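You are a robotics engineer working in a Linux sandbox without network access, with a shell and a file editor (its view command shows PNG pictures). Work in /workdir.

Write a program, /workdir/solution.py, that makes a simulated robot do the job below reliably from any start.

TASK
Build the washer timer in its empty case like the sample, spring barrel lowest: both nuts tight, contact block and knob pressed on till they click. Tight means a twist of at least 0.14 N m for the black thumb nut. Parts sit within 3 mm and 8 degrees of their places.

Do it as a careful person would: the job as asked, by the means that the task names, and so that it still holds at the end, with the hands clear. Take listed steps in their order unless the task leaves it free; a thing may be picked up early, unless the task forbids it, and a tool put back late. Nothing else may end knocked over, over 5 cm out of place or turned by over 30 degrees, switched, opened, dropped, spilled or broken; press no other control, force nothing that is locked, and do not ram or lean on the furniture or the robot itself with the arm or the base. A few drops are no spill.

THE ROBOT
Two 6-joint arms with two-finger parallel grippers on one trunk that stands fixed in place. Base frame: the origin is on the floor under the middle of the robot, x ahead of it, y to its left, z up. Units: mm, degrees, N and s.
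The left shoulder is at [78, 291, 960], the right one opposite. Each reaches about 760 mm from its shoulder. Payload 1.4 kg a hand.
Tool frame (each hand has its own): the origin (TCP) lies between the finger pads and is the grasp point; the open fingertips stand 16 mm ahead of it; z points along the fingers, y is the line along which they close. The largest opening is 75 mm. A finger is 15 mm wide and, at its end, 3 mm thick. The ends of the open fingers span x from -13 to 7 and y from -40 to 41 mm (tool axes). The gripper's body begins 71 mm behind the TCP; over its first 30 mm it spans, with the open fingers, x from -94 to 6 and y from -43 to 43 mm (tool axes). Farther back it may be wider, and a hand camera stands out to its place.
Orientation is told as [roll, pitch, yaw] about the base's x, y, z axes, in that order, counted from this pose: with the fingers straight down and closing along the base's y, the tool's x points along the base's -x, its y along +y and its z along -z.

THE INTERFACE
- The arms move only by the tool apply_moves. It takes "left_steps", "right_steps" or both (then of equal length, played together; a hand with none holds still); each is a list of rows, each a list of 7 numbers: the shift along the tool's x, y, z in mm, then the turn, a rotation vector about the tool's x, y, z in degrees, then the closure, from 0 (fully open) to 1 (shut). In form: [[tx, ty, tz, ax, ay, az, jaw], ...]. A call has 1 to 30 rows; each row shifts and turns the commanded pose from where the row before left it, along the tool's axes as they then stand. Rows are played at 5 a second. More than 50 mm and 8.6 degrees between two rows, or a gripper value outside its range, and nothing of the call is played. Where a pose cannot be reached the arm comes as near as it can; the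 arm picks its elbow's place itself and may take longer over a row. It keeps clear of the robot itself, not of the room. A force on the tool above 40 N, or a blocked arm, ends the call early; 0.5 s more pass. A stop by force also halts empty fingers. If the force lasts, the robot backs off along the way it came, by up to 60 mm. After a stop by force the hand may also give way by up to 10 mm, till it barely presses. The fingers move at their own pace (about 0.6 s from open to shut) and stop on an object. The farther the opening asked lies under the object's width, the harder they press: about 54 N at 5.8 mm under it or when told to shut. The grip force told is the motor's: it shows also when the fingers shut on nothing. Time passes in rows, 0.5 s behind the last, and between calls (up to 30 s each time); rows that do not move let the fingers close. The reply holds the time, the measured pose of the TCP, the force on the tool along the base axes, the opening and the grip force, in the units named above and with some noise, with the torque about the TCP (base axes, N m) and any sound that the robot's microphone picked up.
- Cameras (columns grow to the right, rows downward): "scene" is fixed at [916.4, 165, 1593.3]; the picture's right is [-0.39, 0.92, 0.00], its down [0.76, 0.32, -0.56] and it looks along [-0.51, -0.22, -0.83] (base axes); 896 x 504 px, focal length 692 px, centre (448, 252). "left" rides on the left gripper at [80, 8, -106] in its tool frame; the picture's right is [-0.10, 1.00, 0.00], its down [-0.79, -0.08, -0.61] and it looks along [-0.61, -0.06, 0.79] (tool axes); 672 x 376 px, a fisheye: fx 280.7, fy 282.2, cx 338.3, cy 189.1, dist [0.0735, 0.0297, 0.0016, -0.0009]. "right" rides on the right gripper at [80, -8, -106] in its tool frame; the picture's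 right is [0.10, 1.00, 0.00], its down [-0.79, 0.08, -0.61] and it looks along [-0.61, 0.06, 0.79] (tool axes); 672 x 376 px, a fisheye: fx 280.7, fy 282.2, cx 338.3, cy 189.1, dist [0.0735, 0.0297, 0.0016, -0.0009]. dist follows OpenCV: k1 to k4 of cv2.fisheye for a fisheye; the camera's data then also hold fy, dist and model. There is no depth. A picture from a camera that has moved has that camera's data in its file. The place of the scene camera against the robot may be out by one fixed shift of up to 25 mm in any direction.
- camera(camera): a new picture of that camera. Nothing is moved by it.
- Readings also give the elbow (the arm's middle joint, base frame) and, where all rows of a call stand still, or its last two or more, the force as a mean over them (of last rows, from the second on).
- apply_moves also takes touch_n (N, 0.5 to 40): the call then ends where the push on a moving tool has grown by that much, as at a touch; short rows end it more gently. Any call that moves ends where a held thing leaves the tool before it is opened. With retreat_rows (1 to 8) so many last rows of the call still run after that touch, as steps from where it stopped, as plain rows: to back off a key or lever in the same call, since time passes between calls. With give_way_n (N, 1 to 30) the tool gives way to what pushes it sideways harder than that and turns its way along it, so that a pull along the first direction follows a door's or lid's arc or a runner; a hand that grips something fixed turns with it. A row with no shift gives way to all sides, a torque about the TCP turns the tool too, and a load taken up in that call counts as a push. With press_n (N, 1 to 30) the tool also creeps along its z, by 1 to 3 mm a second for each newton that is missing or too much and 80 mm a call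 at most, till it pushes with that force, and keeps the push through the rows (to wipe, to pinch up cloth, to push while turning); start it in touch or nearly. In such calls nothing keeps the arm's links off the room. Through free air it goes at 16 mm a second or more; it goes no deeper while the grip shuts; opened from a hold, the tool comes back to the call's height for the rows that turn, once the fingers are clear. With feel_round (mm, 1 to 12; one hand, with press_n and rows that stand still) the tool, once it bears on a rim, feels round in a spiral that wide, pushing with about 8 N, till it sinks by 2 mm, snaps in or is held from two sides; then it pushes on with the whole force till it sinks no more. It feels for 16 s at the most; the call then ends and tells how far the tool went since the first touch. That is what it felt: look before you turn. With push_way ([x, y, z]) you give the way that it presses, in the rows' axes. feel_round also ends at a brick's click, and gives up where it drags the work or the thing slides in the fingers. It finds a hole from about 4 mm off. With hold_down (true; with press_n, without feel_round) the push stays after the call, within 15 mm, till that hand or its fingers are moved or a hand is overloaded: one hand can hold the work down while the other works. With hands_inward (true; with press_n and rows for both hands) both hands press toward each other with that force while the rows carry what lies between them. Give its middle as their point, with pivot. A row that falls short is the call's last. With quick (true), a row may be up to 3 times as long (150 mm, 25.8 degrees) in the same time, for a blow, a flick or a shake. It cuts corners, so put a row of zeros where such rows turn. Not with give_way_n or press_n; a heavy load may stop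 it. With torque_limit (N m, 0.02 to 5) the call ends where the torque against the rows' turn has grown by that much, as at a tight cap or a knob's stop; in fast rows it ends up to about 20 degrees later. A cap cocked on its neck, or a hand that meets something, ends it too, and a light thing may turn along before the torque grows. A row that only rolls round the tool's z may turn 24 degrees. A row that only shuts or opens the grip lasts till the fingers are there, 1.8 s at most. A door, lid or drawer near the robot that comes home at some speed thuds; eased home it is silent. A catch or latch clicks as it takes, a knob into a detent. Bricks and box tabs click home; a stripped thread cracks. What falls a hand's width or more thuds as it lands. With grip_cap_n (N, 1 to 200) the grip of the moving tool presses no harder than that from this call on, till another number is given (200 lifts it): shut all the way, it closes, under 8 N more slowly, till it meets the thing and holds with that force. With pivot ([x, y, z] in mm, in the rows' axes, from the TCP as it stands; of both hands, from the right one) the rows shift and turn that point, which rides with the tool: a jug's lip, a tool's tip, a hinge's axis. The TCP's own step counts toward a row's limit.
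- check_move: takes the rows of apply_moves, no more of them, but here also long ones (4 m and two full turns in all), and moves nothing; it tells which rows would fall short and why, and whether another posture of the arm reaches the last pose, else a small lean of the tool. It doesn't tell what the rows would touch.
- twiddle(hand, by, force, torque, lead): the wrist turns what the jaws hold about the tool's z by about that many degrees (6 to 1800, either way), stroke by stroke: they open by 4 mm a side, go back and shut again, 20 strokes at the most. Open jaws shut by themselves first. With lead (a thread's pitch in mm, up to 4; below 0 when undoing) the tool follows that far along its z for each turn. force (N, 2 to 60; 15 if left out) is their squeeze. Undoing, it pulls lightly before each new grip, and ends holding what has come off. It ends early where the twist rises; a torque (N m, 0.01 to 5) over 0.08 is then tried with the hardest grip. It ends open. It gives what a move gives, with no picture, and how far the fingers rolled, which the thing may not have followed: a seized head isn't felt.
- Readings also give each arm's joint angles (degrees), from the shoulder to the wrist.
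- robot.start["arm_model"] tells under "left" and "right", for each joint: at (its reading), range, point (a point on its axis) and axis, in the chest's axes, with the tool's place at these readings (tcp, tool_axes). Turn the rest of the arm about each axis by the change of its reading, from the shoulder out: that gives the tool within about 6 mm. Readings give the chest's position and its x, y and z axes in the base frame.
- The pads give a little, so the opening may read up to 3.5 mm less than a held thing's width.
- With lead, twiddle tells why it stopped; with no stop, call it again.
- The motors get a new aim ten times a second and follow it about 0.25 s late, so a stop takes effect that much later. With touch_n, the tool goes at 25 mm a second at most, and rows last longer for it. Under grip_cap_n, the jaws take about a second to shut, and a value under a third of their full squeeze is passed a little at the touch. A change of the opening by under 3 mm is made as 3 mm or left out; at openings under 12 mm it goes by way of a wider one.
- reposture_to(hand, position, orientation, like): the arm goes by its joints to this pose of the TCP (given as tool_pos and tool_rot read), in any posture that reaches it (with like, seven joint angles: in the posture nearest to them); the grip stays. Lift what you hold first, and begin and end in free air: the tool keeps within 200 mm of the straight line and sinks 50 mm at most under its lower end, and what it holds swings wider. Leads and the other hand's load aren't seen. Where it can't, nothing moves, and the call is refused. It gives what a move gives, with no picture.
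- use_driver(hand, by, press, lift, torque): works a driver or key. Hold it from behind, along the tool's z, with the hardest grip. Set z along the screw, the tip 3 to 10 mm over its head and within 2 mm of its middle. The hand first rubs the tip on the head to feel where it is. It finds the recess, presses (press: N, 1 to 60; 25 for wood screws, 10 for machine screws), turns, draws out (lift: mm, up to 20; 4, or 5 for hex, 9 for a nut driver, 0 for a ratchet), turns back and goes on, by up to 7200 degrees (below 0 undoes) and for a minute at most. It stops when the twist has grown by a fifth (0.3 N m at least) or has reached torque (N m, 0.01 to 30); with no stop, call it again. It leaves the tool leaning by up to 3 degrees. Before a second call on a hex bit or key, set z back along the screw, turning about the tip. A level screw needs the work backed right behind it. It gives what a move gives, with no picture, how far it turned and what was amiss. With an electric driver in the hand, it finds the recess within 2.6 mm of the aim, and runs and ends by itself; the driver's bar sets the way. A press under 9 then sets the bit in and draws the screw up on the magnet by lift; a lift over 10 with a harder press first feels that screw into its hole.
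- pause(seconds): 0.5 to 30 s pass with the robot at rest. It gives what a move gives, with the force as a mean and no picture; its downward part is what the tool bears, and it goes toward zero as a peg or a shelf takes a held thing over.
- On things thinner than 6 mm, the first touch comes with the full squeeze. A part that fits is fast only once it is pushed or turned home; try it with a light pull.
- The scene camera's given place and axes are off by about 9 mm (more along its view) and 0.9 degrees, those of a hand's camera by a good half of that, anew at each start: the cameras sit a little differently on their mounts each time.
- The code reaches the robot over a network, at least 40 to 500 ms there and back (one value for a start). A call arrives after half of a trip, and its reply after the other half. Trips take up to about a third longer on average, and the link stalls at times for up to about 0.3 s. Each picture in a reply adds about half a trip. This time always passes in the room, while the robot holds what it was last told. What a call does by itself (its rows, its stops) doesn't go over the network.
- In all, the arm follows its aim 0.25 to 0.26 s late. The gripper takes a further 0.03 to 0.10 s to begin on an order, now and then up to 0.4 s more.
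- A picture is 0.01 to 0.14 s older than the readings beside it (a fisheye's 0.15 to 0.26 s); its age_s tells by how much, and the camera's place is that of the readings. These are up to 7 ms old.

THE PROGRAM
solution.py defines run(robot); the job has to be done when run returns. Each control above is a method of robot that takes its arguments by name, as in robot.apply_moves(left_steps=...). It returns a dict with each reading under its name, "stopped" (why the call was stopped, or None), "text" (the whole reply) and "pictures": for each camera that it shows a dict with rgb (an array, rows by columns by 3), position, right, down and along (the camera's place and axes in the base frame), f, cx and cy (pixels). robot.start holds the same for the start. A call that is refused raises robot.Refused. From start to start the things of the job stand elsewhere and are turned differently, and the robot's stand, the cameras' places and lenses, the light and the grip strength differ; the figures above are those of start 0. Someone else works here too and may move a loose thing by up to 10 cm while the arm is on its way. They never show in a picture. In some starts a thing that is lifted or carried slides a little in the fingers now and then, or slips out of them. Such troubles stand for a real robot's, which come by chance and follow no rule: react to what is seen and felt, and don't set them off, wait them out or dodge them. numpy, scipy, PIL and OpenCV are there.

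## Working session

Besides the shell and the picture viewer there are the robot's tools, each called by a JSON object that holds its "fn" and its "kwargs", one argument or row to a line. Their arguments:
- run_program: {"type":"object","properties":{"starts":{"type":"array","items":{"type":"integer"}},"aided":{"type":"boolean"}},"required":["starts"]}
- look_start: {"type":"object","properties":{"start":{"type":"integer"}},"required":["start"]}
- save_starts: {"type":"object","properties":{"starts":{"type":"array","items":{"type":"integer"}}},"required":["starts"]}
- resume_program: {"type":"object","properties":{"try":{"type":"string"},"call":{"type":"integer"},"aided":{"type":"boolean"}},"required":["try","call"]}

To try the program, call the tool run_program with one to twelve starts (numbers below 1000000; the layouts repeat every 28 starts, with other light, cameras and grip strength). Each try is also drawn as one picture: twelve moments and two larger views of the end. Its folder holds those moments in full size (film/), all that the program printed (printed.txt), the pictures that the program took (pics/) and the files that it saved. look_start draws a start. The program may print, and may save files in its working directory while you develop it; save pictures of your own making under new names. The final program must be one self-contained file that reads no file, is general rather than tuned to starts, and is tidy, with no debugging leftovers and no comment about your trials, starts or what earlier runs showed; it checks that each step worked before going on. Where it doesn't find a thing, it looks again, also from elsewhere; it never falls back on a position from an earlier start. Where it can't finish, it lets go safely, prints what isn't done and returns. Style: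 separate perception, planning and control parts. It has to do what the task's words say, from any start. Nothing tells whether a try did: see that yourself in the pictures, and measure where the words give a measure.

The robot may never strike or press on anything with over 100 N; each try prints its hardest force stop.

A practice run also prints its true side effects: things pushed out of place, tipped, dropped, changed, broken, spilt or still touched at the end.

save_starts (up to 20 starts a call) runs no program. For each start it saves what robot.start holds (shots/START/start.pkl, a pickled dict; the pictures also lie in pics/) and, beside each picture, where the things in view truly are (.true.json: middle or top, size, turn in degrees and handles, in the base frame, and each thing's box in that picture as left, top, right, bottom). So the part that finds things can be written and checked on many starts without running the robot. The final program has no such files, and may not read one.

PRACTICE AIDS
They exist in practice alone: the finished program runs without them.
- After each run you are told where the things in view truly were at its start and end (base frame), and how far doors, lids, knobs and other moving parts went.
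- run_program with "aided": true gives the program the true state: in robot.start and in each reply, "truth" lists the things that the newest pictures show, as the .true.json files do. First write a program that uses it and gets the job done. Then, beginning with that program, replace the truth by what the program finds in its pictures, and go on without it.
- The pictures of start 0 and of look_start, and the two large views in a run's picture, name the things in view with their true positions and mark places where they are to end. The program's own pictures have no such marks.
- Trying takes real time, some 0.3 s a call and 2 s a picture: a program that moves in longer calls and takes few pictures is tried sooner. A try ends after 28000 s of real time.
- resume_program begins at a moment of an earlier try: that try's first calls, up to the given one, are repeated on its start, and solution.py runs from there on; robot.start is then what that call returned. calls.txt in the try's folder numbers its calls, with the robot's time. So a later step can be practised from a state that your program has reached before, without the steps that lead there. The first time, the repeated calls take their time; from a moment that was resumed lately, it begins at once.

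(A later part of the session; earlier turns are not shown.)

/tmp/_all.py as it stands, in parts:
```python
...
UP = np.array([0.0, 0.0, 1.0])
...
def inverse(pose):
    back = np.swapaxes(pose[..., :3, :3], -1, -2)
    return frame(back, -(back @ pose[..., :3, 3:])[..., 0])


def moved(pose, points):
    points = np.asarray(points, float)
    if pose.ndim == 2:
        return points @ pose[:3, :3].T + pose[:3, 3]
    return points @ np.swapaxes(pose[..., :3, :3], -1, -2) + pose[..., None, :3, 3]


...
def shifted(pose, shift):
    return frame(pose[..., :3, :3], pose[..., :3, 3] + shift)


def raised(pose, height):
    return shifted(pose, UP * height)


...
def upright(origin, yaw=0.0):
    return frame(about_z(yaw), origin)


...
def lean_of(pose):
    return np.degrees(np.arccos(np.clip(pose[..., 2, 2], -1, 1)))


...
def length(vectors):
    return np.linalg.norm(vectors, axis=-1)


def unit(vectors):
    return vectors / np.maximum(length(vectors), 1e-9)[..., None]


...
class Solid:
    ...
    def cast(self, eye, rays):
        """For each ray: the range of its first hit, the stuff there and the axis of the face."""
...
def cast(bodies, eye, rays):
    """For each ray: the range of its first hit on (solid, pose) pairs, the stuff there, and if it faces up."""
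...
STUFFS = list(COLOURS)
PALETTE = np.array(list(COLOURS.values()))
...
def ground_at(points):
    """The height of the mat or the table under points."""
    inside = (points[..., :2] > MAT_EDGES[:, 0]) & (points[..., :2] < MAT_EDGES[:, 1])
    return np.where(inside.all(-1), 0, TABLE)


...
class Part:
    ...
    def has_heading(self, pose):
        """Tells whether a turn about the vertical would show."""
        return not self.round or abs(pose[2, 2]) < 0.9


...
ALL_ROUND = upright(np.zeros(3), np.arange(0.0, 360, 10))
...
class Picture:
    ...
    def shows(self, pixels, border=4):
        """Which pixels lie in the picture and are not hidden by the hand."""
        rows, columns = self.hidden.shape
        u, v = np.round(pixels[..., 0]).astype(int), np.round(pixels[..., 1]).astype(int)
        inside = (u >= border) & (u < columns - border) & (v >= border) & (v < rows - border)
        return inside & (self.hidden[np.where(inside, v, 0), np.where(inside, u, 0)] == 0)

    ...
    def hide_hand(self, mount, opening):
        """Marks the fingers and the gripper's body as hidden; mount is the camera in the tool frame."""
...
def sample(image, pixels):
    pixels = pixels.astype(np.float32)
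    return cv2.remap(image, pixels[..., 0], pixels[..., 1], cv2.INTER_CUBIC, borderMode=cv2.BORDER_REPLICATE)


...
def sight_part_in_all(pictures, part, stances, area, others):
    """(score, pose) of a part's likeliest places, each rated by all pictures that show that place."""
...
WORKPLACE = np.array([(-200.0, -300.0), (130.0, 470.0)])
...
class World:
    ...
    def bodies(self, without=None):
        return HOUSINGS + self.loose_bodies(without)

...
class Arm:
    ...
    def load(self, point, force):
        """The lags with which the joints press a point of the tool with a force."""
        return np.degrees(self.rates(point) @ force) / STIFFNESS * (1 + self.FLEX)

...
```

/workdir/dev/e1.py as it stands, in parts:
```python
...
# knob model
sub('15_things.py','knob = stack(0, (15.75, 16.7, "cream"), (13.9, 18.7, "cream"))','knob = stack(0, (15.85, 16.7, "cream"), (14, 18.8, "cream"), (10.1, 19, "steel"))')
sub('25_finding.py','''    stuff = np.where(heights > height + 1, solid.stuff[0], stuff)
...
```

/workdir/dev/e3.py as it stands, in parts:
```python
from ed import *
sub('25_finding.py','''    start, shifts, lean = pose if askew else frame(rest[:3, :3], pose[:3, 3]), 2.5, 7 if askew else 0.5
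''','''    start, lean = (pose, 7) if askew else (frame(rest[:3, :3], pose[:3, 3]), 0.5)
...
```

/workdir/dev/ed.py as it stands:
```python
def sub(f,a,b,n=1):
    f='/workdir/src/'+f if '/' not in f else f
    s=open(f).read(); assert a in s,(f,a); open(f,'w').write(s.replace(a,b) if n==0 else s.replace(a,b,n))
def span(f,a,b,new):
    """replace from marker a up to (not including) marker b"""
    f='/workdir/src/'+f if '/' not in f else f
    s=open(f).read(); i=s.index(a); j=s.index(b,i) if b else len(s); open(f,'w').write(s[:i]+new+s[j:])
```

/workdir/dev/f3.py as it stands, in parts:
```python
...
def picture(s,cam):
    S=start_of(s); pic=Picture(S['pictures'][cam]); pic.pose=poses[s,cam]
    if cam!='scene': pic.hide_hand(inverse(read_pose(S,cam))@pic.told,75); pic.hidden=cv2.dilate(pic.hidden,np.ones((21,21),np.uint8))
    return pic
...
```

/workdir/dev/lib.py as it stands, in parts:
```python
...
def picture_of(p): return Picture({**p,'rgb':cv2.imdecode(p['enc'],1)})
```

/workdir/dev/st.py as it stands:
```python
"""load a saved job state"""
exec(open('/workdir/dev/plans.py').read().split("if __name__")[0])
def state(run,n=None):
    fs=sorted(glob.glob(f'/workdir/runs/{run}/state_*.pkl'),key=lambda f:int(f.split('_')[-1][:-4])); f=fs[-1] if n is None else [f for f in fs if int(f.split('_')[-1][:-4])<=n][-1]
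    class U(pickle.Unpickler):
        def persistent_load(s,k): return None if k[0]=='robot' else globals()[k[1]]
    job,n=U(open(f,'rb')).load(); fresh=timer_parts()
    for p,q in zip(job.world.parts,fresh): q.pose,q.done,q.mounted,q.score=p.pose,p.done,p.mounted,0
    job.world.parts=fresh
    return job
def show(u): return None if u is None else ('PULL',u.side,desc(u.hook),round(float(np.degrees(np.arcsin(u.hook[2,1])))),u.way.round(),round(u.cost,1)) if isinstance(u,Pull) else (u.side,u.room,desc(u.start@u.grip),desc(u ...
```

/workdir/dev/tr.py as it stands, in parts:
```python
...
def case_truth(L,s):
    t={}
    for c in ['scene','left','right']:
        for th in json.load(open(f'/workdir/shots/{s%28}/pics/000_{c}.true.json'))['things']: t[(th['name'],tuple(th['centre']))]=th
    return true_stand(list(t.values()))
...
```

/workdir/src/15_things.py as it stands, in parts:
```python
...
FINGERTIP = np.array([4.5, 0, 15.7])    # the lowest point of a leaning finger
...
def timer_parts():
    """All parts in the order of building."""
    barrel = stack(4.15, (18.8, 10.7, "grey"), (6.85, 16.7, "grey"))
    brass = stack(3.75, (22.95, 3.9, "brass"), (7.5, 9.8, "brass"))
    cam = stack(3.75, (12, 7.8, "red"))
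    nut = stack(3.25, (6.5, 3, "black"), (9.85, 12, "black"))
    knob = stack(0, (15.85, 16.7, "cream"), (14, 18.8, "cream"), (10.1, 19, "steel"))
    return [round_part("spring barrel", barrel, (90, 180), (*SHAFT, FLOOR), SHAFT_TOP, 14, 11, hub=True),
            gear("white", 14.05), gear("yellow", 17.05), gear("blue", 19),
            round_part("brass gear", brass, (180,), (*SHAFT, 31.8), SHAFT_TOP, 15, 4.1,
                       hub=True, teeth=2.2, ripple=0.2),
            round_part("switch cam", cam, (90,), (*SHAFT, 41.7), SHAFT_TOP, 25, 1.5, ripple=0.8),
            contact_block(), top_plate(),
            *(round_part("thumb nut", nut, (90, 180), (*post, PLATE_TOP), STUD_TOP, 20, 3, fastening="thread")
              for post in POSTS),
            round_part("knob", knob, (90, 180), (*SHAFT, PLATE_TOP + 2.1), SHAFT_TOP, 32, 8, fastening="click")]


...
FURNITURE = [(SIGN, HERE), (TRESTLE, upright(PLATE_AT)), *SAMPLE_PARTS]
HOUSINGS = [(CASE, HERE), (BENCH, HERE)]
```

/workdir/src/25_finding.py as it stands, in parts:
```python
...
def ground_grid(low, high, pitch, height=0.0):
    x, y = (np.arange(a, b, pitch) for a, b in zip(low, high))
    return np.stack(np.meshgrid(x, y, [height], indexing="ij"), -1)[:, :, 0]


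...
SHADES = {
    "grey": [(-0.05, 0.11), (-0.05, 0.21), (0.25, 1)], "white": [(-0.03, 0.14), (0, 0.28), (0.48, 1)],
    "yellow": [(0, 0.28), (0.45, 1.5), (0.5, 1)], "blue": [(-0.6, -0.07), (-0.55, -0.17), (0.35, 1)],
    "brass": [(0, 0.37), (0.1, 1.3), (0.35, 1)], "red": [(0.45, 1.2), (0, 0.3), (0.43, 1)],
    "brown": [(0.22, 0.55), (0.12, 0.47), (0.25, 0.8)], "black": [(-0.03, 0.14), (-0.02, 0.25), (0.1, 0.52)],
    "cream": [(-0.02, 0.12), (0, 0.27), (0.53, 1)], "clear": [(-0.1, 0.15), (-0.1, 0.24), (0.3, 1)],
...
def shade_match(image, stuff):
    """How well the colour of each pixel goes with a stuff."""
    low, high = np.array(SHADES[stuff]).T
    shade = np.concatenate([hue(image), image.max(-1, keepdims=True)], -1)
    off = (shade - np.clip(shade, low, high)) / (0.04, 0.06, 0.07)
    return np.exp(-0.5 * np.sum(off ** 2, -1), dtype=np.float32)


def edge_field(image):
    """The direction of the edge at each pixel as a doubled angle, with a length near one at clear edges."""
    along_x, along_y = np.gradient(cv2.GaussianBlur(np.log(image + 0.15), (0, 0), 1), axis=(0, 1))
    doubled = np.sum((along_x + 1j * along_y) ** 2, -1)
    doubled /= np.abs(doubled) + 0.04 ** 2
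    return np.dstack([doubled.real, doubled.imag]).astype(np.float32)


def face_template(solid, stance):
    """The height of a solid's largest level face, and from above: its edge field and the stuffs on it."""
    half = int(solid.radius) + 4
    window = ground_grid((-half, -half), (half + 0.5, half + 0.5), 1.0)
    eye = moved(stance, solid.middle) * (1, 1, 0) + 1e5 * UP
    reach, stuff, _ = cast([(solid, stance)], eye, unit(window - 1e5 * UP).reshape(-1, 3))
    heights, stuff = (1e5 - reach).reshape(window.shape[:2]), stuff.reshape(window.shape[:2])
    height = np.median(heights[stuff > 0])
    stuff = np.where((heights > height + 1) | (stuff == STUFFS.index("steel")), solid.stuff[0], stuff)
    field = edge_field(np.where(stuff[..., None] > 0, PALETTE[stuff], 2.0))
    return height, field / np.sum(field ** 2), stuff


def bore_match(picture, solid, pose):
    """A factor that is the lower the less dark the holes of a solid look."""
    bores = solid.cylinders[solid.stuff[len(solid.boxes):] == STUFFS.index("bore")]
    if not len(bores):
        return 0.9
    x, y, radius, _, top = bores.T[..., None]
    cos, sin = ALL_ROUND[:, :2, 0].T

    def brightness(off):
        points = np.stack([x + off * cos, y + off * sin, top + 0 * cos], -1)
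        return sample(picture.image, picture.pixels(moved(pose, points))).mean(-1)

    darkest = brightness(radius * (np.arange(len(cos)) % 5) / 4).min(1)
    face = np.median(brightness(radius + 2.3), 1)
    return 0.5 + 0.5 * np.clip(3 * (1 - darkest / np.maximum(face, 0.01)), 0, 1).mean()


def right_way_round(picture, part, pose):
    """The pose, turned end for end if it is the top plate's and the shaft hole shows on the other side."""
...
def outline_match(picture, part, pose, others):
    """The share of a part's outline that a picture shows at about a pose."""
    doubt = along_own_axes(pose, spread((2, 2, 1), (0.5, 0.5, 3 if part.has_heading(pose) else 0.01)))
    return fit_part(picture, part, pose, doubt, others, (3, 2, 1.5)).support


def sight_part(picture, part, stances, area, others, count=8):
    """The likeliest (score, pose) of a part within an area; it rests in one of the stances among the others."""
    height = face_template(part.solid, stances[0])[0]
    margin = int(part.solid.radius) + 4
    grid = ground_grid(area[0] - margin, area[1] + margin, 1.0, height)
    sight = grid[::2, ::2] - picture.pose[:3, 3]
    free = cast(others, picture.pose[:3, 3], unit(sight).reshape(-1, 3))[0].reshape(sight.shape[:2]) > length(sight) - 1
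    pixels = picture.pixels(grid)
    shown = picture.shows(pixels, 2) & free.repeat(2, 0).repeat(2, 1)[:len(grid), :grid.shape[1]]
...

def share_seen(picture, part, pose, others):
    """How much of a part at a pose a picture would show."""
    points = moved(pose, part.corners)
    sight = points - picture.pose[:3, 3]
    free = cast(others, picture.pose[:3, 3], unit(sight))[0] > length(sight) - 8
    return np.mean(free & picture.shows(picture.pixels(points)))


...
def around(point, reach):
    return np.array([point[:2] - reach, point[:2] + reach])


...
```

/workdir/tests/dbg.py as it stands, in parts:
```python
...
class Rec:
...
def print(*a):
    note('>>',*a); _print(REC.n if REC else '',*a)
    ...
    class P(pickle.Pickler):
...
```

{"fn": "run_program", "kwargs": {
  "starts": [1,8,17],
  "aided": true
}}

```text
start 1: the program ran to its end; ended at 658 s after 304 calls; force stops 0; side effects: none; picture: runs/030_start1/film.png
truly, at the start (base frame, mm): spring barrel middle [449.0, 131.0, 746.0], turned 7.0 degrees; white gear middle [398.0, 96.0, 745.0], turned -29.0 degrees; yellow gear middle [444.0, -8.0, 745.0], turned -17.0 degrees; blue gear middle [304.0, 176.0, 744.0], turned 146.0 degrees; brass gear middle [288.0, 257.0, 740.0], turned -79.0 degrees; switch cam middle [333.0, 45.0, 742.0], turned 12.0 degrees; timer top plate middle [616.0, -211.0, 750.0], turned -45.0 degrees; contact block middle [514.0, -64.0, 744.0], turned 54.0 degrees; black thumb nut middle [267.0, 98.0, 744.0], turned -73.0 degrees; black thumb nut middle [575.0, -106.0, 744.0], turned -170.0 degrees; timer knob middle [398.0, 173.0, 747.0], turned -31.0 degrees; fan cord middle [572.0, 309.0, 742.0]; fan plug middle [514.0, 507.0, 769.0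], turned -55.0 degrees; soldering gun plug middle [207.0, 526.0, 773.0], turned -54.0 degrees; power strip switch middle [233.0, 544.0, 765.0], turned to 12.0 degrees (shut -12.0, open 12.0); socket block middle [514.0, 507.0, 747.0], turned -55.0 degrees
truly, at the end (base frame, mm): spring barrel middle [457.0, 127.0, 746.0], turned 5.0 degrees; white gear middle [392.0, 76.0, 746.0], turned -114.0 degrees; yellow gear middle [444.0, -8.0, 745.0], turned -17.0 degrees; blue gear middle [518.0, -176.0, 746.0], turned 25.0 degrees; brass gear middle [403.0, -42.0, 743.0], turned -53.0 degrees; switch cam middle [430.0, -72.0, 751.0], turned 45.0 degrees; timer top plate middle [616.0, -211.0, 750.0], turned -45.0 degrees; contact block middle [514.0, -64.0, 744.0], turned 54.0 degrees; black thumb nut middle [334.0, 26.0, 748.0], turned 46.0 degrees; black thumb nut middle [482.0, 126.0, 749.0], turned -156.0 degrees; timer knob middle [347.0, 150.0, 754.0], turned 135.0 degrees; soldering gun plug middle [207.0, 526.0, 773.0], turned -54.0 degrees; soldering gun cord middle [247.0, 571.0, 758.0]; power strip middle [271.0, 573.0, 748.0], turned -54.0 degrees; red analogue probe middle [387.0, 647.0, 784.0], turned -116.0 degrees; black analogue probe middle [335.0, 730.0, 784.0], turned 167.0 degrees
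truly, parts that move: power strip switch turns from -12 (shut) to 12 (open) degrees: 12 at the start, 12 to 12 on the way, 12 at the end
51 the spring barrel is not between the fingers
108 the fingers do not get round the yellow gear
304 not done: spring barrel, white gear, yellow gear, blue gear, brass gear, switch cam, contact block, top plate, thumb nut, thumb nut, knob

start 8: the program ran to its end; ended at 599 s after 267 calls; force stops 0; side effects: none; picture: runs/030_start8/film.png
truly, at the start (base frame, mm): spring barrel middle [285.0, 53.0, 743.0], turned -148.0 degrees; white gear middle [300.0, -183.0, 745.0], turned 106.0 degrees; yellow gear middle [465.0, -319.0, 745.0], turned -88.0 degrees; blue gear middle [354.0, -41.0, 745.0], turned 92.0 degrees; brass gear middle [386.0, -170.0, 743.0], turned 123.0 degrees; switch cam middle [375.0, 52.0, 739.0], turned 178.0 degrees; timer top plate middle [286.0, -485.0, 750.0], turned -90.0 degrees; contact block middle [273.0, -369.0, 744.0], turned 131.0 degrees; black thumb nut middle [238.0, -455.0, 744.0], turned -111.0 degrees; black thumb nut middle [398.0, -388.0, 744.0], turned -170.0 degrees; timer knob middle [318.0, -307.0, 747.0], turned -158.0 degrees; block battery middle [559.0, -340.0, 744.0], turned 100.0 degrees; block battery middle [559.0, -280.0, 744.0], turned 80.0 degrees; fan cord middle [623.0, -87.0, 742.0]; dusting brush middle [589.0, -468.0, 741.0], turned -10.0 degrees
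truly, at the end (base frame, mm): spring barrel middle [256.0, -257.0, 757.0], turned 150.0 degrees; white gear middle [260.0, -47.0, 746.0], turned 52.0 degrees; yellow gear middle [254.0, -178.0, 746.0], turned 13.0 degrees; blue gear middle [350.0, -42.0, 747.0], turned -112.0 degrees; brass gear middle [388.0, -166.0, 760.0], turned 149.0 degrees; switch cam middle [377.0, 59.0, 739.0], turned -164.0 degrees; timer top plate middle [286.0, -485.0, 750.0], turned -90.0 degrees; contact block middle [273.0, -369.0, 744.0], turned 131.0 degrees; black thumb nut middle [420.0, -99.0, 748.0], turned 71.0 degrees; black thumb nut middle [398.0, -388.0, 744.0], turned -170.0 degrees; timer knob middle [318.0, -307.0, 747.0], turned -158.0 degrees
truly, parts that move: power strip switch turns from -12 (shut) to 12 (open) degrees: 12 at the start, 12 to 12 on the way, 12 at the end
180 the switch cam is not between the fingers
267 not done: spring barrel, white gear, yellow gear, blue gear, brass gear, switch cam, contact block, top plate, thumb nut, thumb nut, knob

start 17: the program ran to its end; ended at 555 s after 281 calls; force stops 0; side effects: none; picture: runs/030_start17/film.png
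truly, at the start (base frame, mm): spring barrel middle [388.0, -156.0, 746.0], turned 52.0 degrees; white gear middle [453.0, 14.0, 745.0], turned 160.0 degrees; yellow gear middle [488.0, 306.0, 742.0], turned 91.0 degrees; blue gear middle [403.0, 106.0, 745.0], turned -22.0 degrees; brass gear middle [514.0, 66.0, 743.0], turned 90.0 degrees; switch cam middle [366.0, 193.0, 742.0], turned 38.0 degrees; timer top plate middle [386.0, -285.0, 750.0], turned -90.0 degrees; contact block middle [558.0, 171.0, 744.0], turned -121.0 degrees; black thumb nut middle [399.0, -75.0, 744.0], turned 106.0 degrees; black thumb nut middle [386.0, -2.0, 744.0], turned 87.0 degrees; timer knob middle [447.0, 251.0, 744.0], turned 129.0 degrees; soldering gun plug middle [618.0, 525.0, 773.0], turned -99.0 degrees; block battery middle [658.0, -140.0, 744.0], turned 100.0 degrees; block battery middle [659.0, -80.0, 744.0], turned 80.0 degrees; power strip switch middle [650.0, 520.0, 765.0], turned to 12.0 degrees (shut -12.0, open 12.0)
truly, at the end (base frame, mm): spring barrel middle [391.0, -151.0, 746.0], turned 52.0 degrees; white gear middle [416.0, 27.0, 746.0], turned -144.0 degrees; yellow gear middle [489.0, 153.0, 745.0], turned -23.0 degrees; blue gear middle [436.0, 192.0, 746.0], turned -157.0 degrees; brass gear middle [356.0, -118.0, 760.0], turned -152.0 degrees; switch cam middle [356.0, 109.0, 751.0], turned -120.0 degrees; timer top plate middle [386.0, -285.0, 750.0], turned -90.0 degrees; contact block middle [558.0, 171.0, 744.0], turned -121.0 degrees; black thumb nut middle [426.0, -90.0, 746.0], turned 132.0 degrees; black thumb nut middle [353.0, -37.0, 748.0], turned -116.0 degrees; timer knob middle [394.0, 90.0, 754.0], turned 59.0 degrees
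truly, parts that move: power strip switch turns from -12 (shut) to 12 (open) degrees: 12 at the start, 12 to 12 on the way, 12 at the end
54 the left arm did not get where it was sent
206 the thumb nut is not where it was seen
281 not done: spring barrel, white gear, yellow gear, blue gear, brass gear, switch cam, contact block, top plate, thumb nut, thumb nut, knob
```

```bash
cd /workdir/dev; cat tr.py | head -40; python - <<'E'
exec(open('/workdir/dev/tr.py').read().split("if __name__")[0])
for run in ('030_start1','030_start8','030_start17'):
    L=load(run); S=case_truth(L,int(run.split('start')[1])); last={}
    for e in L['log']:
        for t in e[2].get('truth',[]):
            if any(k in t['name'] for k in ('gear','barrel','cam','nut','knob')): last[t['name']+str(t.get('id',''))+(str(np.round(np.array(t['centre'][:2])/60)) if 'nut' in t['name'] else '')]=t
    print(run)
    for k,t in last.items(): print('  ',k,moved(S,t['centre']).round(),t.get('tilt'),t.get('turn'))
print(t)
E
```

```text
"""python3 tr.py run name n0 n1: truth of a part in the case frame at the picture calls"""
exec(open('/workdir/dev/lib.py').read()); exec(open('/workdir/tests/rec.py').read())
def case_truth(L,s):
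    t={}
    for c in ['scene','left','right']:
        for th in json.load(open(f'/workdir/shots/{s%28}/pics/000_{c}.true.json'))['things']: t[(th['name'],tuple(th['centre']))]=th
    return true_stand(list(t.values()))
if __name__=='__main__':
    run=glob.glob(f'/workdir/runs/{sys.argv[1]}*')[0].split('/')[-1]; L=load(run); S=case_truth(L,int(run.split('start')[1]))
    for n,s in L['shots'].items():
        if int(sys.argv[3])<=n<=int(sys.argv[4]):
            r=L['log'][s['at']][2]; tool=s['pose']@inverse(s['mount']); o=''
            if s['index'] is not None: q=tool@s['held']; o=f"believed {moved(q,timer_parts()[s['index']].solid.middle).round(1)} lean {lean_of(q):.0f}"
            print(n,[(moved(S,t['centre']).round(1).tolist(),t.get('tilt'),t['yaw']) for t in r.get('truth',[]) if sys.argv[2] in t['name']],o)
030_start1
   spring barrel [ 20. 157.   8.] 0 None
   white gear [-62. 167.   8.] 129 None
   yellow gear [-84.  70.   7.] 0 None
   blue gear [-151. -101.    8.] 144 None
   brass gear [-137.   75.    5.] 180 None
   switch cam [-139.   35.   13.] 90 None
   black thumb nut[4. 2.] [-134.  273.   31.] 1 None
   black thumb nut[10. -2.] [-59. -94.  36.] 0 None
   timer knob [-41. 251.  16.] 90 None
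   black thumb nut[6. 0.] [-138.  172.   10.] 90 None
   black thumb nut[8. 2.] [ 37. 138.  11.] 124 None
030_start8
   spring barrel [-136.   33.   19.] 90 None
   white gear [-132.  243.    8.] 130 None
   yellow gear [-138.  112.    8.] 140 None
   blue gear [-42. 248.   9.] 142 None
   brass gear [ -4. 124.  22.] 90 None
   switch cam [-15. 349.   1.] 0 None
   black thumb nut[ 4. -8.] [-153. -165.   31.] 12 None
   black thumb nut[ 7. -6.] [  6. -98.   6.] 0 None
   timer knob [-74. -17.   9.] 0 None
   black thumb nut[ 7. -2.] [ 28. 191.  10.] 90 None
030_start17
   spring barrel [-101.  -61.    8.] 0 None
   white gear [-76. 117.   8.] 130 None
   yellow gear [ -3. 243.   7.] 180 None
   blue gear [-56. 282.   8.] 134 None
   brass gear [-136.  -28.   22.] 90 None
   switch cam [-136.  199.   13.] 90 None
   black thumb nut[ 7. -1.] [-89.  13.   6.] 0 None
   black thumb nut[ 6. -0.] [-108.   88.   46.] 2 None
   timer knob [-98. 180.  16.] 88 None
   black thumb nut[ 7. -2.] [-66.   0.   8.] 20 None
   black thumb nut[ 6. -1.] [-139.   53.   10.] 92 None
{'name': 'black thumb nut', 'centre': [353.0, -37.0, 748.0], 'size': [20.0, 20.0, 12.0], 'yaw': -116.0, 'tilt': 92, 'foot_top_z': [734.0, 762.0]}
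```

```bash
cd /workdir/dev; cat > tp.py <<'E'
exec(open('/workdir/dev/tr.py').read().split("if __name__")[0])
exec(open('/workdir/dev/st.py').read().split('exec(')[1].split('\n',1)[1])
def note(*a): pass
def pic_at(L,n):
    s=L['shots'][n]; name,kw,r,ps=L['log'][s['at']]
    pic=picture_of(list(ps.values())[0]); pic.pose=s['pose']; pic.hide_hand(s['mount'],s['opening']); return pic
def truths(L,S,upto=None):
    out={}
    for e in L['log'][:upto]:
        for t in e[2].get('truth',[]):
            c=moved(S,t['centre'])
            if any(k in t['name'] for k in ('gear','barrel','cam','nut','knob','contact')) and c[2]<26 and abs(c[1]+197)>70:
                key=t['name']
                if 'nut' in key:
                    key+=str(np.round(c[:2]/20))
                out[key]=(c,t.get('tilt',0),t['name'])
    return out
def match(name,p): return p.name.split()[-1] in name and (p.name.split()[0] in name)
RUNS=('030_start1','030_start8','030_start17')
if __name__=='__main__':
  for run in RUNS:
    L=load(run); S=case_truth(L,int(run.split('start')[1])); job=state(run); W=job.world
    ns=sorted(L['shots'])[-21:]; T={}
    for n in ns:
        for t in L['log'][L['shots'][n]['at']][2].get('truth',[]):
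            c=moved(S,t['centre'])
            if c[2]<26 and t.get('tilt',0)>45 and abs(c[1]+197)>70: T[t['name'],tuple(np.round(c[:2]/10))]=(c,t['tilt'])
    for (name,_),(c,tilt) in T.items():
        p=[p for p in W.parts if match(name,p) and p.round]
        if not p: continue
        p=p[0]; print(run,name,c.round(),tilt)
        for k in range(2):
            pics=[pic_at(L,n) for n in ns[7*k:7*k+7]]; o=[]
            for st in p.stances:
                t0=time.time()
                r=sight_part_in_all(pics,p,ALL_ROUND@st if p.has_heading(st) else st[None],WORKPLACE,W.bodies(p))
                good=[s for s,q in r if length((moved(q,p.solid.middle)-c)[:2])<12]; bad=[s for s,q in r if length((moved(q,p.solid.middle)-c)[:2])>=12]
                o.append(f'{lean_of(st):.0f}: {max(good,default=0):.2f}|{max(bad,default=0):.2f} ({time.time()-t0:.0f}s)')
            print('    ',*o,flush=True)
E
timeout 570 python tp.py
```

```text
030_start1 white gear [-62. 167.   8.] 129
     0: 0.09|0.11 (2s) 131: 0.14|0.12 (11s) 180: 0.25|0.14 (2s)
     0: 0.04|0.13 (2s) 131: 0.07|0.13 (11s) 180: 0.10|0.13 (2s)
030_start1 blue gear [-151. -101.    8.] 144
     0: 0.12|0.00 (2s) 143: 0.22|0.00 (12s) 180: 0.20|0.00 (2s)
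     0: 0.08|0.01 (2s) 143: 0.10|0.03 (12s) 180: 0.12|0.01 (2s)
030_start1 brass gear [-137.   75.    5.] 180
     0: 0.36|0.06 (2s) 180: 0.65|0.05 (2s)
     0: 0.59|0.07 (2s) 180: 0.66|0.06 (2s)
030_start1 switch cam [-139.   35.   13.] 90
     0: 0.11|0.04 (2s) 90: 0.14|0.20 (11s)
     0: 0.08|0.03 (2s) 90: 0.33|0.10 (11s)
030_start1 black thumb nut [-138.  172.   10.] 90
     0: 0.05|0.13 (2s) 90: 0.00|0.08 (11s) 180: 0.06|0.11 (2s)
     0: 0.03|0.15 (2s) 90: 0.12|0.17 (11s) 180: 0.04|0.11 (2s)
030_start1 black thumb nut [ 37. 138.  11.] 124
     0: 0.07|0.13 (2s) 90: 0.07|0.08 (11s) 180: 0.10|0.11 (2s)
     0: 0.08|0.15 (2s) 90: 0.13|0.17 (11s) 180: 0.10|0.11 (2s)
030_start1 timer knob [-41. 251.  16.] 90
     0: 0.12|0.09 (2s) 90: 0.36|0.09 (10s) 180: 0.14|0.10 (2s)
     0: 0.08|0.06 (2s) 90: 0.22|0.14 (10s) 180: 0.07|0.09 (2s)
030_start8 spring barrel [-136.   33.   19.] 90
     0: 0.00|0.04 (2s) 90: 0.00|0.06 (13s) 180: 0.00|0.07 (2s)
     0: 0.00|0.03 (2s) 90: 0.00|0.05 (14s) 180: 0.00|0.07 (2s)
030_start8 white gear [-132.  243.    8.] 130
     0: 0.01|0.06 (2s) 131: 0.06|0.06 (11s) 180: 0.02|0.09 (2s)
     0: 0.15|0.08 (2s) 131: 0.18|0.04 (12s) 180: 0.31|0.10 (2s)
030_start8 yellow gear [-138.  112.    8.] 140
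     0: 0.05|0.00 (2s) 139: 0.08|0.04 (13s) 180: 0.08|0.02 (2s)
     0: 0.24|0.00 (2s) 139: 0.36|0.03 (13s) 180: 0.30|0.02 (2s)
030_start8 blue gear [-42. 248.   9.] 142
     0: 0.08|0.02 (2s) 143: 0.09|0.03 (13s) 180: 0.11|0.03 (2s)
     0: 0.09|0.02 (2s) 143: 0.25|0.04 (13s) 180: 0.11|0.04 (2s)
030_start8 brass gear [ -4. 124.  22.] 90
     0: 0.01|0.07 (2s) 180: 0.03|0.07 (2s)
     0: 0.02|0.05 (2s) 180: 0.01|0.08 (2s)
030_start8 black thumb nut [ 28. 191.  10.] 90
     0: 0.06|0.46 (2s) 90: 0.18|0.14 (11s) 180: 0.13|0.06 (2s)
     0: 0.08|0.38 (2s) 90: 0.21|0.18 (11s) 180: 0.21|0.13 (2s)
030_start17 white gear [-76. 117.   8.] 130
     0: 0.02|0.10 (2s) 131: 0.12|0.13 (11s) 180: 0.04|0.14 (2s)
     0: 0.09|0.13 (2s) 131: 0.10|0.18 (11s) 180: 0.16|0.13 (2s)
030_start17 yellow gear [ -3. 243.   7.] 180
     0: 0.13|0.00 (2s) 139: 0.23|0.03 (12s) 180: 0.49|0.02 (2s)
     0: 0.12|0.08 (2s) 139: 0.12|0.03 (13s) 180: 0.57|0.02 (2s)
030_start17 blue gear [-56. 282.   8.] 134
     0: 0.03|0.02 (2s) 143: 0.15|0.05 (14s) 180: 0.06|0.06 (2s)
     0: 0.10|0.01 (2s) 143: 0.18|0.02 (13s) 180: 0.25|0.01 (2s)
030_start17 brass gear [-136.  -28.   22.] 90
     0: 0.01|0.10 (3s) 180: 0.01|0.08 (2s)
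     0: 0.00|0.08 (2s) 180: 0.00|0.09 (2s)
030_start17 switch cam [-136.  199.   13.] 90
     0: 0.00|0.04 (2s) 90: 0.09|0.09 (11s)
     0: 0.01|0.03 (2s) 90: 0.32|0.15 (11s)
030_start17 black thumb nut [-139.   53.   10.] 92
     0: 0.03|0.20 (2s) 90: 0.04|0.09 (11s) 180: 0.05|0.15 (2s)
     0: 0.07|0.26 (2s) 90: 0.18|0.12 (11s) 180: 0.12|0.17 (2s)
030_start17 timer knob [-98. 180.  16.] 88
     0: 0.08|0.20 (2s) 90: 0.22|0.09 (10s) 180: 0.08|0.15 (2s)
     0: 0.07|0.17 (2s) 90: 0.37|0.11 (10s) 180: 0.06|0.13 (2s)
```

```bash
cd /workdir/dev; python - <<'E'
from ed import *
span('25_finding.py','def face_template(','def bore_match(','''def face_height(solid, stance):
    """The height of most of what shows of a solid from above."""
    heights = silhouette(solid, stance, 0.0, -UP)[0]
    return np.median(heights[np.isfinite(heights)])


def silhouette(solid, stance, height, ray):
    """The heights and stuffs of a solid that are seen along a ray through the points of a level plane."""
    half = int(solid.radius / -ray[2]) + 4
    window = ground_grid((-half, -half), (half + 0.5, half + 0.5), 1.0)
    eye = moved(stance, solid.middle) * (1, 1, 0) + height * UP - 1e5 * ray
    rays = unit(window + 1e5 * ray).reshape(-1, 3)
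    reach, stuff, _ = cast([(solid, stance)], eye, rays)
    return (eye[2] + reach * rays[:, 2]).reshape(window.shape[:2]), stuff.reshape(window.shape[:2])


def template(solid, stance, height, ray):
    """The edge field of a solid and the stuffs on it, as they show in a level plane; what juts out is plain."""
    heights, stuff = silhouette(solid, stance, height, ray)
    stuff = np.where((heights > height + 1) | (stuff == STUFFS.index("steel")), solid.stuff[0], stuff)
    field = edge_field(np.where(stuff[..., None] > 0, PALETTE[stuff], 2.0))
    return field / np.sum(field ** 2), stuff


''')
sub('25_finding.py','''    if not len(bores):
        return 0.9''','''    if not len(bores) or lean_of(pose) > 45:
        return 0.9''')
span('25_finding.py','def sight_part(','def share_seen(','''def plan_of(picture, area, height, others):
    """A picture drawn onto a level plane, a pixel to a millimetre: the points, their colours, and which it shows."""
    grid = ground_grid(*area, 1.0, height)
    sight = grid[::2, ::2] - picture.pose[:3, 3]
    free = cast(others, picture.pose[:3, 3], unit(sight).reshape(-1, 3))[0].reshape(sight.shape[:2]) > length(sight) - 1
    pixels = picture.pixels(grid)
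    shown = picture.shows(pixels, 2) & free.repeat(2, 0).repeat(2, 1)[:len(grid), :grid.shape[1]]
    return grid, np.clip(sample(picture.image, pixels), 0, 1), shown


def peaks_of(scores, count):
    """Where the highest peaks of a map of scores lie."""
    peaks = scores * (scores == cv2.dilate(scores, np.ones((11, 11))))
    return list(zip(*np.unravel_index(np.argsort(-peaks, None)[:count], peaks.shape)))


def sight_part(picture, part, stances, area, others, ray=-UP, count=8):
    """The likeliest (score, pose) of a part within an area; it rests in one of the stances among the others."""
    height, margin = face_height(part.solid, stances[0]), int(part.solid.radius / -ray[2]) + 4
    grid, image, shown = plan_of(picture, area + [[-margin], [margin]], height, others)
    field = edge_field(image) * shown[..., None]
    matches = {stuff: shade_match(image, STUFFS[stuff]) * shown for stuff in set(part.solid.stuff)
               if STUFFS[stuff] in SHADES}
    best, stance_at = np.zeros(shown.shape), np.zeros(shown.shape, int)
    for k, stance in enumerate(stances):
        edges, stuffs = template(part.solid, stance, height, ray)
        outline = sum(cv2.filter2D(field[..., c], -1, edges[..., c]) for c in range(2))
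        colour = sum(cv2.filter2D(match, -1, (stuffs == stuff) / np.sum(stuffs > 0))
                     for stuff, match in matches.items())
        score = np.maximum(outline, 0) * colour
        stance_at[score > best], best = k, np.maximum(best, score)
    best[:margin] = best[-margin:] = best[:, :margin] = best[:, -margin:] = 0
    found = []
    for at in peaks_of(best, count):
        stance = stances[stance_at[at]]
        pose = shifted(stance, (grid[at] - moved(stance, part.solid.middle)) * (1, 1, 0))
        pose = right_way_round(picture, part, pose)
        score = best[at] * bore_match(picture, part.solid, pose)
        found.append((score * outline_match(picture, part, pose, others) if score > 0.08 else 0, pose))
    return sorted(found, key=lambda sighting: -sighting[0])


def sight_stances(picture, part, point, others):
    """(score, pose) of a part close to a point, for each of its stances."""
    ray = unit(point - picture.pose[:3, 3])
    stances = (ALL_ROUND @ stance if part.has_heading(stance) else stance[None] for stance in part.stances)
    return [sight_part(picture, part, raised(poses, ground_at(point)), around(point, 14), others, ray, 2)[0]
            for poses in stances]


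def blots(picture, part, others):
    """Points over the workplace at which a picture shows a patch of a part's colour and size."""
    grid, image, shown = plan_of(picture, WORKPLACE, 10.0, others)
    match = shade_match(image, STUFFS[part.solid.stuff[0]]) * shown
    inner, outer = (cv2.GaussianBlur(match, (0, 0), share * part.solid.radius) for share in (0.35, 1))
    steep = unit(picture.pose[:3, 3] - grid)[..., 2] > 0.6
    return [grid[at] for at in peaks_of((inner - outer) * steep, 5) if steep[at]]


''')
E
cat > tp2.py <<'E'
exec(open('tp.py').read().split("if __name__=='__main__':\n  for run")[0])
for run in RUNS:
    L=load(run); S=case_truth(L,int(run.split('start')[1])); job=state(run); W=job.world
    ns=sorted(L['shots'])[-21:]; T={}
    for n in ns:
        for t in L['log'][L['shots'][n]['at']][2].get('truth',[]):
            c=moved(S,t['centre'])
            if c[2]<26 and t.get('tilt',0)>45 and abs(c[1]+197)>70: T[t['name'],tuple(np.round(c[:2]/10))]=(c,t['tilt'])
    pics=[pic_at(L,n) for n in ns[:14]]
    for (name,_),(c,tilt) in T.items():
        p=[p for p in W.parts if match(name,p) and p.round]
        if not p: continue
        p=p[0]; print(run,name,c.round(),tilt,[round(lean_of(s)) for s in p.stances]); others=W.bodies(p); bad=[]
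        for pic in pics:
            ray=unit(pic.pose[:3,3]-c); vis=share_seen(pic,p,upright(c*(1,1,0)),others)
            bl=blots(pic,p,others); rank=[k for k,b in enumerate(bl) if length((b-c)[:2])<16]
            if vis>0.8 and ray[2]>0.6:
                t0=time.time(); r=sight_stances(pic,p,c,others)
                print(f'    ray {ray[2]:.2f} d {length(pic.pose[:3,3]-c):.0f} blot {rank}',*[f'{s:.2f}' for s,q in r],f'{time.time()-t0:.1f}s')
E
timeout 570 python tp2.py
```

```text
030_start1 white gear [-62. 167.   8.] 129 [0, 131, 180]
    ray 0.97 d 178 blot [0] 0.13 0.30 0.30 0.1s
    ray 0.64 d 286 blot [0] 0.04 0.21 0.06 0.2s
    ray 0.95 d 259 blot [0] 0.03 0.22 0.12 0.2s
    ray 0.81 d 308 blot [1] 0.00 0.08 0.03 0.1s
    ray 0.87 d 285 blot [0] 0.11 0.38 0.29 0.1s
030_start1 blue gear [-151. -101.    8.] 144 [0, 143, 180]
    ray 0.64 d 302 blot [0] 0.00 0.26 0.03 0.2s
    ray 0.96 d 202 blot [0] 0.15 0.46 0.30 0.2s
    ray 0.80 d 209 blot [0, 1] 0.09 0.77 0.28 0.2s
    ray 0.85 d 259 blot [0] 0.02 0.50 0.06 0.2s
    ray 0.96 d 256 blot [0] 0.08 0.66 0.22 0.2s
030_start1 brass gear [-137.   75.    5.] 180 [0, 180]
    ray 0.86 d 206 blot [1] 0.55 0.83 0.0s
    ray 0.63 d 280 blot [] 0.27 0.77 0.0s
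    ray 0.83 d 210 blot [0] 0.38 0.79 0.0s
    ray 0.70 d 280 blot [0] 0.20 0.66 0.0s
    ray 0.73 d 326 blot [0] 0.44 0.75 0.0s
    ray 0.99 d 254 blot [0] 0.76 0.80 0.0s
030_start1 switch cam [-139.   35.   13.] 90 [0, 90]
    ray 0.76 d 222 blot [0] 0.18 0.52 0.1s
    ray 0.90 d 185 blot [0] 0.12 0.35 0.1s
    ray 0.76 d 248 blot [0] 0.07 0.22 0.1s
    ray 0.68 d 339 blot [0] 0.12 0.55 0.1s
    ray 0.72 d 333 blot [0] 0.22 0.59 0.1s
    ray 0.97 d 250 blot [0] 0.05 0.68 0.1s
030_start1 black thumb nut [-138.  172.   10.] 90 [0, 90, 180]
    ray 0.81 d 211 blot [0] 0.07 0.19 0.09 0.1s
    ray 0.64 d 284 blot [] 0.07 0.15 0.07 0.2s
    ray 0.63 d 270 blot [0] 0.10 0.16 0.06 0.2s
    ray 0.85 d 286 blot [0] 0.04 0.27 0.05 0.1s
    ray 0.75 d 328 blot [] 0.00 0.09 0.06 0.1s
030_start1 black thumb nut [ 37. 138.  11.] 124 [0, 90, 180]
    ray 0.79 d 240 blot [0] 0.07 0.13 0.12 0.2s
    ray 0.95 d 255 blot [] 0.08 0.16 0.14 0.1s
    ray 0.77 d 318 blot [0] 0.04 0.13 0.09 0.2s
    ray 0.74 d 330 blot [3] 0.05 0.08 0.08 0.2s
    ray 0.70 d 310 blot [0] 0.05 0.06 0.06 0.1s
030_start1 timer knob [-41. 251.  16.] 90 [0, 90, 180]
    ray 0.90 d 183 blot [0] 0.11 0.33 0.12 0.1s
    ray 0.93 d 259 blot [0] 0.11 0.31 0.09 0.1s
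    ray 0.74 d 320 blot [0] 0.06 0.40 0.05 0.2s
030_start8 spring barrel [-136.   33.   19.] 90 [0, 90, 180]
    ray 0.87 d 189 blot [1] 0.02 0.06 0.01 0.2s
    ray 0.74 d 243 blot [] 0.03 0.15 0.04 0.2s
    ray 0.61 d 294 blot [] 0.01 0.07 0.07 0.3s
    ray 0.92 d 254 blot [] 0.01 0.14 0.01 0.2s
    ray 0.79 d 298 blot [] 0.03 0.10 0.04 0.2s
    ray 0.98 d 249 blot [1] 0.00 0.11 0.00 0.2s
030_start8 white gear [-132.  243.    8.] 130 [0, 131, 180]
    ray 0.81 d 213 blot [1] 0.02 0.30 0.02 0.2s
    ray 0.65 d 276 blot [0] 0.06 0.20 0.05 0.2s
    ray 0.83 d 208 blot [1] 0.03 0.18 0.04 0.2s
    ray 0.90 d 272 blot [0] 0.11 0.37 0.30 0.2s
    ray 0.98 d 250 blot [0] 0.17 0.33 0.34 0.1s
030_start8 yellow gear [-138.  112.    8.] 140 [0, 139, 180]
    ray 0.88 d 203 blot [0] 0.08 0.61 0.10 0.2s
    ray 0.72 d 245 blot [0] 0.02 0.28 0.02 0.2s
    ray 0.61 d 308 blot [0] 0.01 0.09 0.02 0.2s
    ray 0.99 d 247 blot [0] 0.30 0.84 0.32 0.2s
    ray 0.92 d 268 blot [0] 0.21 0.82 0.62 0.2s
    ray 0.96 d 267 blot [0] 0.20 0.77 0.22 0.2s
030_start8 blue gear [-42. 248.   9.] 142 [0, 143, 180]
    ray 0.76 d 227 blot [0, 1] 0.08 0.72 0.25 0.2s
    ray 0.86 d 202 blot [0] 0.06 0.32 0.06 0.2s
    ray 0.74 d 330 blot [0, 1] 0.10 0.70 0.26 0.2s
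    ray 0.82 d 298 blot [0] 0.05 0.74 0.13 0.2s
    ray 0.88 d 278 blot [0] 0.11 0.77 0.27 0.2s
    ray 0.72 d 353 blot [0] 0.04 0.55 0.08 0.2s
030_start8 brass gear [ -4. 124.  22.] 90 [0, 180]
    ray 0.72 d 228 blot [] 0.04 0.07 0.1s
    ray 0.84 d 196 blot [] 0.00 0.01 0.0s
    ray 0.94 d 247 blot [0] 0.02 0.01 0.1s
    ray 0.82 d 282 blot [] 0.00 0.00 0.0s
    ray 0.78 d 298 blot [] 0.00 0.00 0.0s
    ray 0.78 d 310 blot [] 0.03 0.04 0.1s
030_start8 black thumb nut [ 28. 191.  10.] 90 [0, 90, 180]
    ray 0.61 d 289 blot [0] 0.04 0.30 0.07 0.2s
    ray 0.85 d 202 blot [] 0.11 0.35 0.17 0.1s
    ray 0.84 d 291 blot [0] 0.05 0.36 0.11 0.1s
    ray 0.77 d 317 blot [0] 0.09 0.23 0.14 0.1s
    ray 0.78 d 314 blot [] 0.19 0.46 0.37 0.1s
    ray 0.71 d 359 blot [2] 0.06 0.30 0.20 0.2s
030_start17 white gear [-76. 117.   8.] 130 [0, 131, 180]
    ray 0.95 d 182 blot [0] 0.03 0.24 0.09 0.2s
    ray 0.82 d 210 blot [1] 0.08 0.44 0.24 0.2s
    ray 0.61 d 307 blot [3] 0.00 0.06 0.00 0.2s
    ray 0.92 d 268 blot [1] 0.21 0.47 0.62 0.2s
    ray 0.79 d 310 blot [3] 0.00 0.29 0.04 0.2s
    ray 0.74 d 331 blot [] 0.04 0.22 0.02 0.2s
    ray 0.66 d 388 blot [] 0.03 0.16 0.06 0.2s
030_start17 yellow gear [ -3. 243.   7.] 180 [0, 139, 180]
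    ray 0.70 d 248 blot [0] 0.15 0.20 0.78 0.2s
    ray 0.79 d 217 blot [0] 0.14 0.23 0.71 0.2s
    ray 0.77 d 227 blot [0] 0.15 0.31 0.82 0.2s
    ray 0.88 d 280 blot [0] 0.18 0.59 0.82 0.2s
    ray 0.73 d 338 blot [0] 0.22 0.21 0.81 0.2s
    ray 0.65 d 338 blot [0] 0.20 0.21 0.75 0.2s
030_start17 blue gear [-56. 282.   8.] 134 [0, 143, 180]
    ray 0.70 d 247 blot [0] 0.00 0.04 0.00 0.2s
    ray 0.87 d 197 blot [0] 0.02 0.26 0.04 0.2s
    ray 0.91 d 191 blot [0] 0.08 0.42 0.16 0.2s
    ray 0.96 d 255 blot [0] 0.13 0.45 0.26 0.2s
    ray 0.82 d 299 blot [0, 1] 0.09 0.44 0.36 0.2s
    ray 0.63 d 351 blot [0] 0.00 0.11 0.00 0.2s
030_start17 brass gear [-136.  -28.   22.] 90 [0, 180]
    ray 0.72 d 219 blot [] 0.03 0.03 0.0s
    ray 0.76 d 228 blot [] 0.02 0.02 0.0s
    ray 0.94 d 169 blot [1] 0.00 0.01 0.0s
    ray 0.75 d 235 blot [] 0.00 0.00 0.0s
    ray 0.94 d 246 blot [3] 0.01 0.01 0.1s
    ray 0.96 d 241 blot [3] 0.00 0.00 0.0s
    ray 0.87 d 278 blot [1] 0.00 0.00 0.0s
030_start17 switch cam [-136.  199.   13.] 90 [0, 90]
    ray 0.96 d 250 blot [0] 0.02 0.33 0.1s
    ray 0.86 d 279 blot [0] 0.00 0.61 0.1s
    ray 0.71 d 337 blot [0] 0.03 0.67 0.1s
    ray 0.73 d 328 blot [0] 0.00 0.40 0.1s
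    ray 0.65 d 368 blot [0, 1] 0.00 0.30 0.1s
030_start17 black thumb nut [-139.   53.   10.] 92 [0, 90, 180]
    ray 0.67 d 280 blot [] 0.17 0.39 0.16 0.2s
    ray 0.80 d 304 blot [1] 0.06 0.35 0.06 0.1s
    ray 0.92 d 263 blot [2] 0.11 0.45 0.20 0.1s
    ray 0.87 d 279 blot [0] 0.12 0.40 0.16 0.1s
030_start17 timer knob [-98. 180.  16.] 88 [0, 90, 180]
    ray 0.92 d 178 blot [0] 0.04 0.45 0.05 0.1s
    ray 0.94 d 173 blot [0] 0.09 0.30 0.07 0.1s
    ray 0.98 d 243 blot [1] 0.10 0.66 0.10 0.1s
    ray 0.83 d 284 blot [0] 0.04 0.13 0.03 0.2s
    ray 0.68 d 350 blot [] 0.05 0.15 0.05 0.2s
    ray 0.73 d 326 blot [0] 0.05 0.36 0.04 0.2s
    ray 0.66 d 360 blot [0] 0.07 0.28 0.05 0.2s
```

```bash
cd /workdir/dev; python - <<'E'
from ed import *
sub('15_things.py','brass, (180,),','brass, (90, 180),')
E
cat > tp3.py <<'E'
exec(open('tp.py').read().split("if __name__=='__main__':\n  for run")[0])
import re
out=[]
for d in sorted(sum((glob.glob(f'/workdir/runs/{a}*') for a in sys.argv[2:]),[])):
    run=d.split('/')[-1]; L=load(run); S=case_truth(L,int(run.split('start')[1])); P=timer_parts(); cur=None; seen=set()
    for l in open(d+'/notes.txt'):
        m=re.match(r'(\d+)\|\d+ == (.*?) (left|right|PULL) \S+ ',l)
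        if m: cur=m[2]
        m=re.match(r'(\d+)\|\d+\s+sight (\S+)',l)
        if not m or cur=='top plate' or int(m[1]) in seen or int(m[1]) not in L['shots']: continue
        n=int(m[1]); seen.add(n); s=L['shots'][n]; pic=pic_at(L,n)
        ts=[t for t in L['log'][s['at']][2].get('truth',[]) if cur.split()[-1] in t['name'] and cur.split()[0] in t['name'] and moved(S,t['centre'])[2]<26]
        ks=[k for k,p in enumerate(P) if p.name==cur and s['parts'][k] is not None and s['parts'][k][2,3]<10]
        if not ts or not ks: continue
        tool=moved(pic.pose@inverse(s['mount']),FINGERTIP)
        k=min(ks,key=lambda k:length((s['parts'][k][:3,3]-tool)[:2])); p=P[k]
        t=min(ts,key=lambda t:length(moved(S,t['centre'])-s['parts'][k][:3,3])); c=moved(S,t['centre'])
        others=HOUSINGS+FURNITURE+[(q.solid,x) for q,x in zip(P,s['parts']) if x is not None and q is not p]
        r=sight_stances(pic,p,c,others)
        out.append((run,n,cur,t.get('tilt',0),float(m[2]),unit(pic.pose[:3,3]-c)[2],[x for x,q in r],[float(lean_of(x)) for x in p.stances]))
pickle.dump(out,open(sys.argv[1],'wb'))
E
(timeout 570 python tp3.py /tmp/tp3a.pkl 029 &  timeout 570 python tp3.py /tmp/tp3b.pkl 027 026; wait); python - <<'E'
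import pickle,numpy as np
o=pickle.load(open('/tmp/tp3a.pkl','rb'))+pickle.load(open('/tmp/tp3b.pkl','rb')); print(len(o))
rows=[]
for run,n,cur,tilt,sc,ray,r,leans in o:
    k=int(np.abs(np.array(leans)-tilt).argmin()); other=max(x for j,x in enumerate(r) if j!=k)
    rows.append((other-1.2*r[k],run,n,cur,tilt,sc,round(ray,2),np.round(r,2)))
for r in sorted(rows,key=lambda r:-r[0])[:40]: print(round(r[0],2),*r[1:])
E
```

```text
490
0.09 027_start89 89 white gear 0 0.33 0.52 [0.09 0.12 0.19]
0.05 029_start98 304 thumb nut 0 0.0 0.18 [0.01 0.06 0.01]
0.04 029_start99 473 knob 0 0.37 0.84 [0.24 0.06 0.32]
0.03 026_start58 526 knob 8 0.34 0.81 [0.18 0.11 0.24]
0.02 027_start89 727 knob 0 0.43 0.64 [0.22 0.06 0.28]
0.02 029_start98 299 thumb nut 0 0.0 0.16 [0.03 0.05 0.01]
0.02 029_start103 505 knob 0 0.34 0.72 [0.1  0.13 0.1 ]
0.01 027_start73 555 knob 0 0.58 0.74 [0.29 0.13 0.36]
0.01 027_start89 749 knob 0 0.36 0.64 [0.19 0.07 0.23]
0.01 027_start89 737 knob 0 0.36 0.64 [0.19 0.06 0.24]
0.01 027_start89 851 knob 0 0.43 0.65 [0.21 0.12 0.25]
0.0 029_start105 89 blue gear 0 0.0 0.8 [0 0 0]
0.0 027_start71 82 white gear 0 0.0 0.38 [0 0 0]
-0.0 026_start62 720 knob 11 0.17 0.72 [0.11 0.11 0.13]
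-0.01 026_start58 607 knob 0 0.66 0.9 [0.45 0.17 0.53]
-0.01 029_start101 516 knob 0 0.41 0.72 [0.21 0.12 0.24]
-0.02 027_start68 482 thumb nut 17 0.2 0.8 [0.22 0.24 0.18]
-0.02 027_start89 763 knob 0 0.46 0.65 [0.27 0.05 0.31]
-0.02 027_start71 510 knob 0 0.71 0.85 [0.26 0.05 0.29]
-0.03 026_start60 668 knob 0 0.32 0.74 [0.22 0.04 0.23]
-0.03 029_start102 501 thumb nut 0 0.1 0.77 [0.05 0.01 0.03]
-0.03 027_start89 756 knob 0 0.54 0.67 [0.29 0.08 0.32]
-0.03 029_start96 560 thumb nut 17 0.04 0.84 [0.12 0.11 0.1 ]
-0.04 026_start58 560 knob 7 0.56 0.81 [0.32 0.15 0.35]
-0.04 026_start61 54 white gear 0 0.24 0.57 [0.17 0.13 0.17]
-0.04 026_start66 557 knob 0 0.62 0.73 [0.18 0.1  0.17]
-0.04 027_start89 744 knob 0 0.53 0.67 [0.28 0.1  0.3 ]
-0.05 029_start106 530 thumb nut 0 0.07 0.73 [0.08 0.03 0.05]
-0.06 026_start56 744 knob 0 0.56 0.67 [0.3  0.14 0.3 ]
-0.06 027_start68 503 thumb nut 17 0.16 0.83 [0.21 0.19 0.19]
-0.06 029_start107 155 contact block 100 0.12 0.53 [0.13 0.03 0.09]
-0.06 027_start68 647 knob 0 0.7 0.76 [0.31 0.12 0.31]
-0.06 027_start83 624 knob 0 0.18 0.73 [0.17 0.06 0.14]
-0.06 029_start104 551 knob 0 0.65 0.73 [0.37 0.15 0.38]
-0.06 026_start60 97 white gear 11 0.16 0.65 [0.23 0.   0.21]
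-0.07 029_start107 241 thumb nut 0 0.33 0.99 [0.29 0.1  0.28]
-0.07 027_start68 500 thumb nut 17 0.18 0.83 [0.21 0.18 0.11]
-0.07 027_start68 495 thumb nut 17 0.2 0.84 [0.24 0.21 0.15]
-0.08 029_start96 642 thumb nut 17 0.21 0.83 [0.16 0.1  0.12]
-0.08 027_start80 479 knob 0 0.5 0.83 [0.34 0.11 0.33]
```

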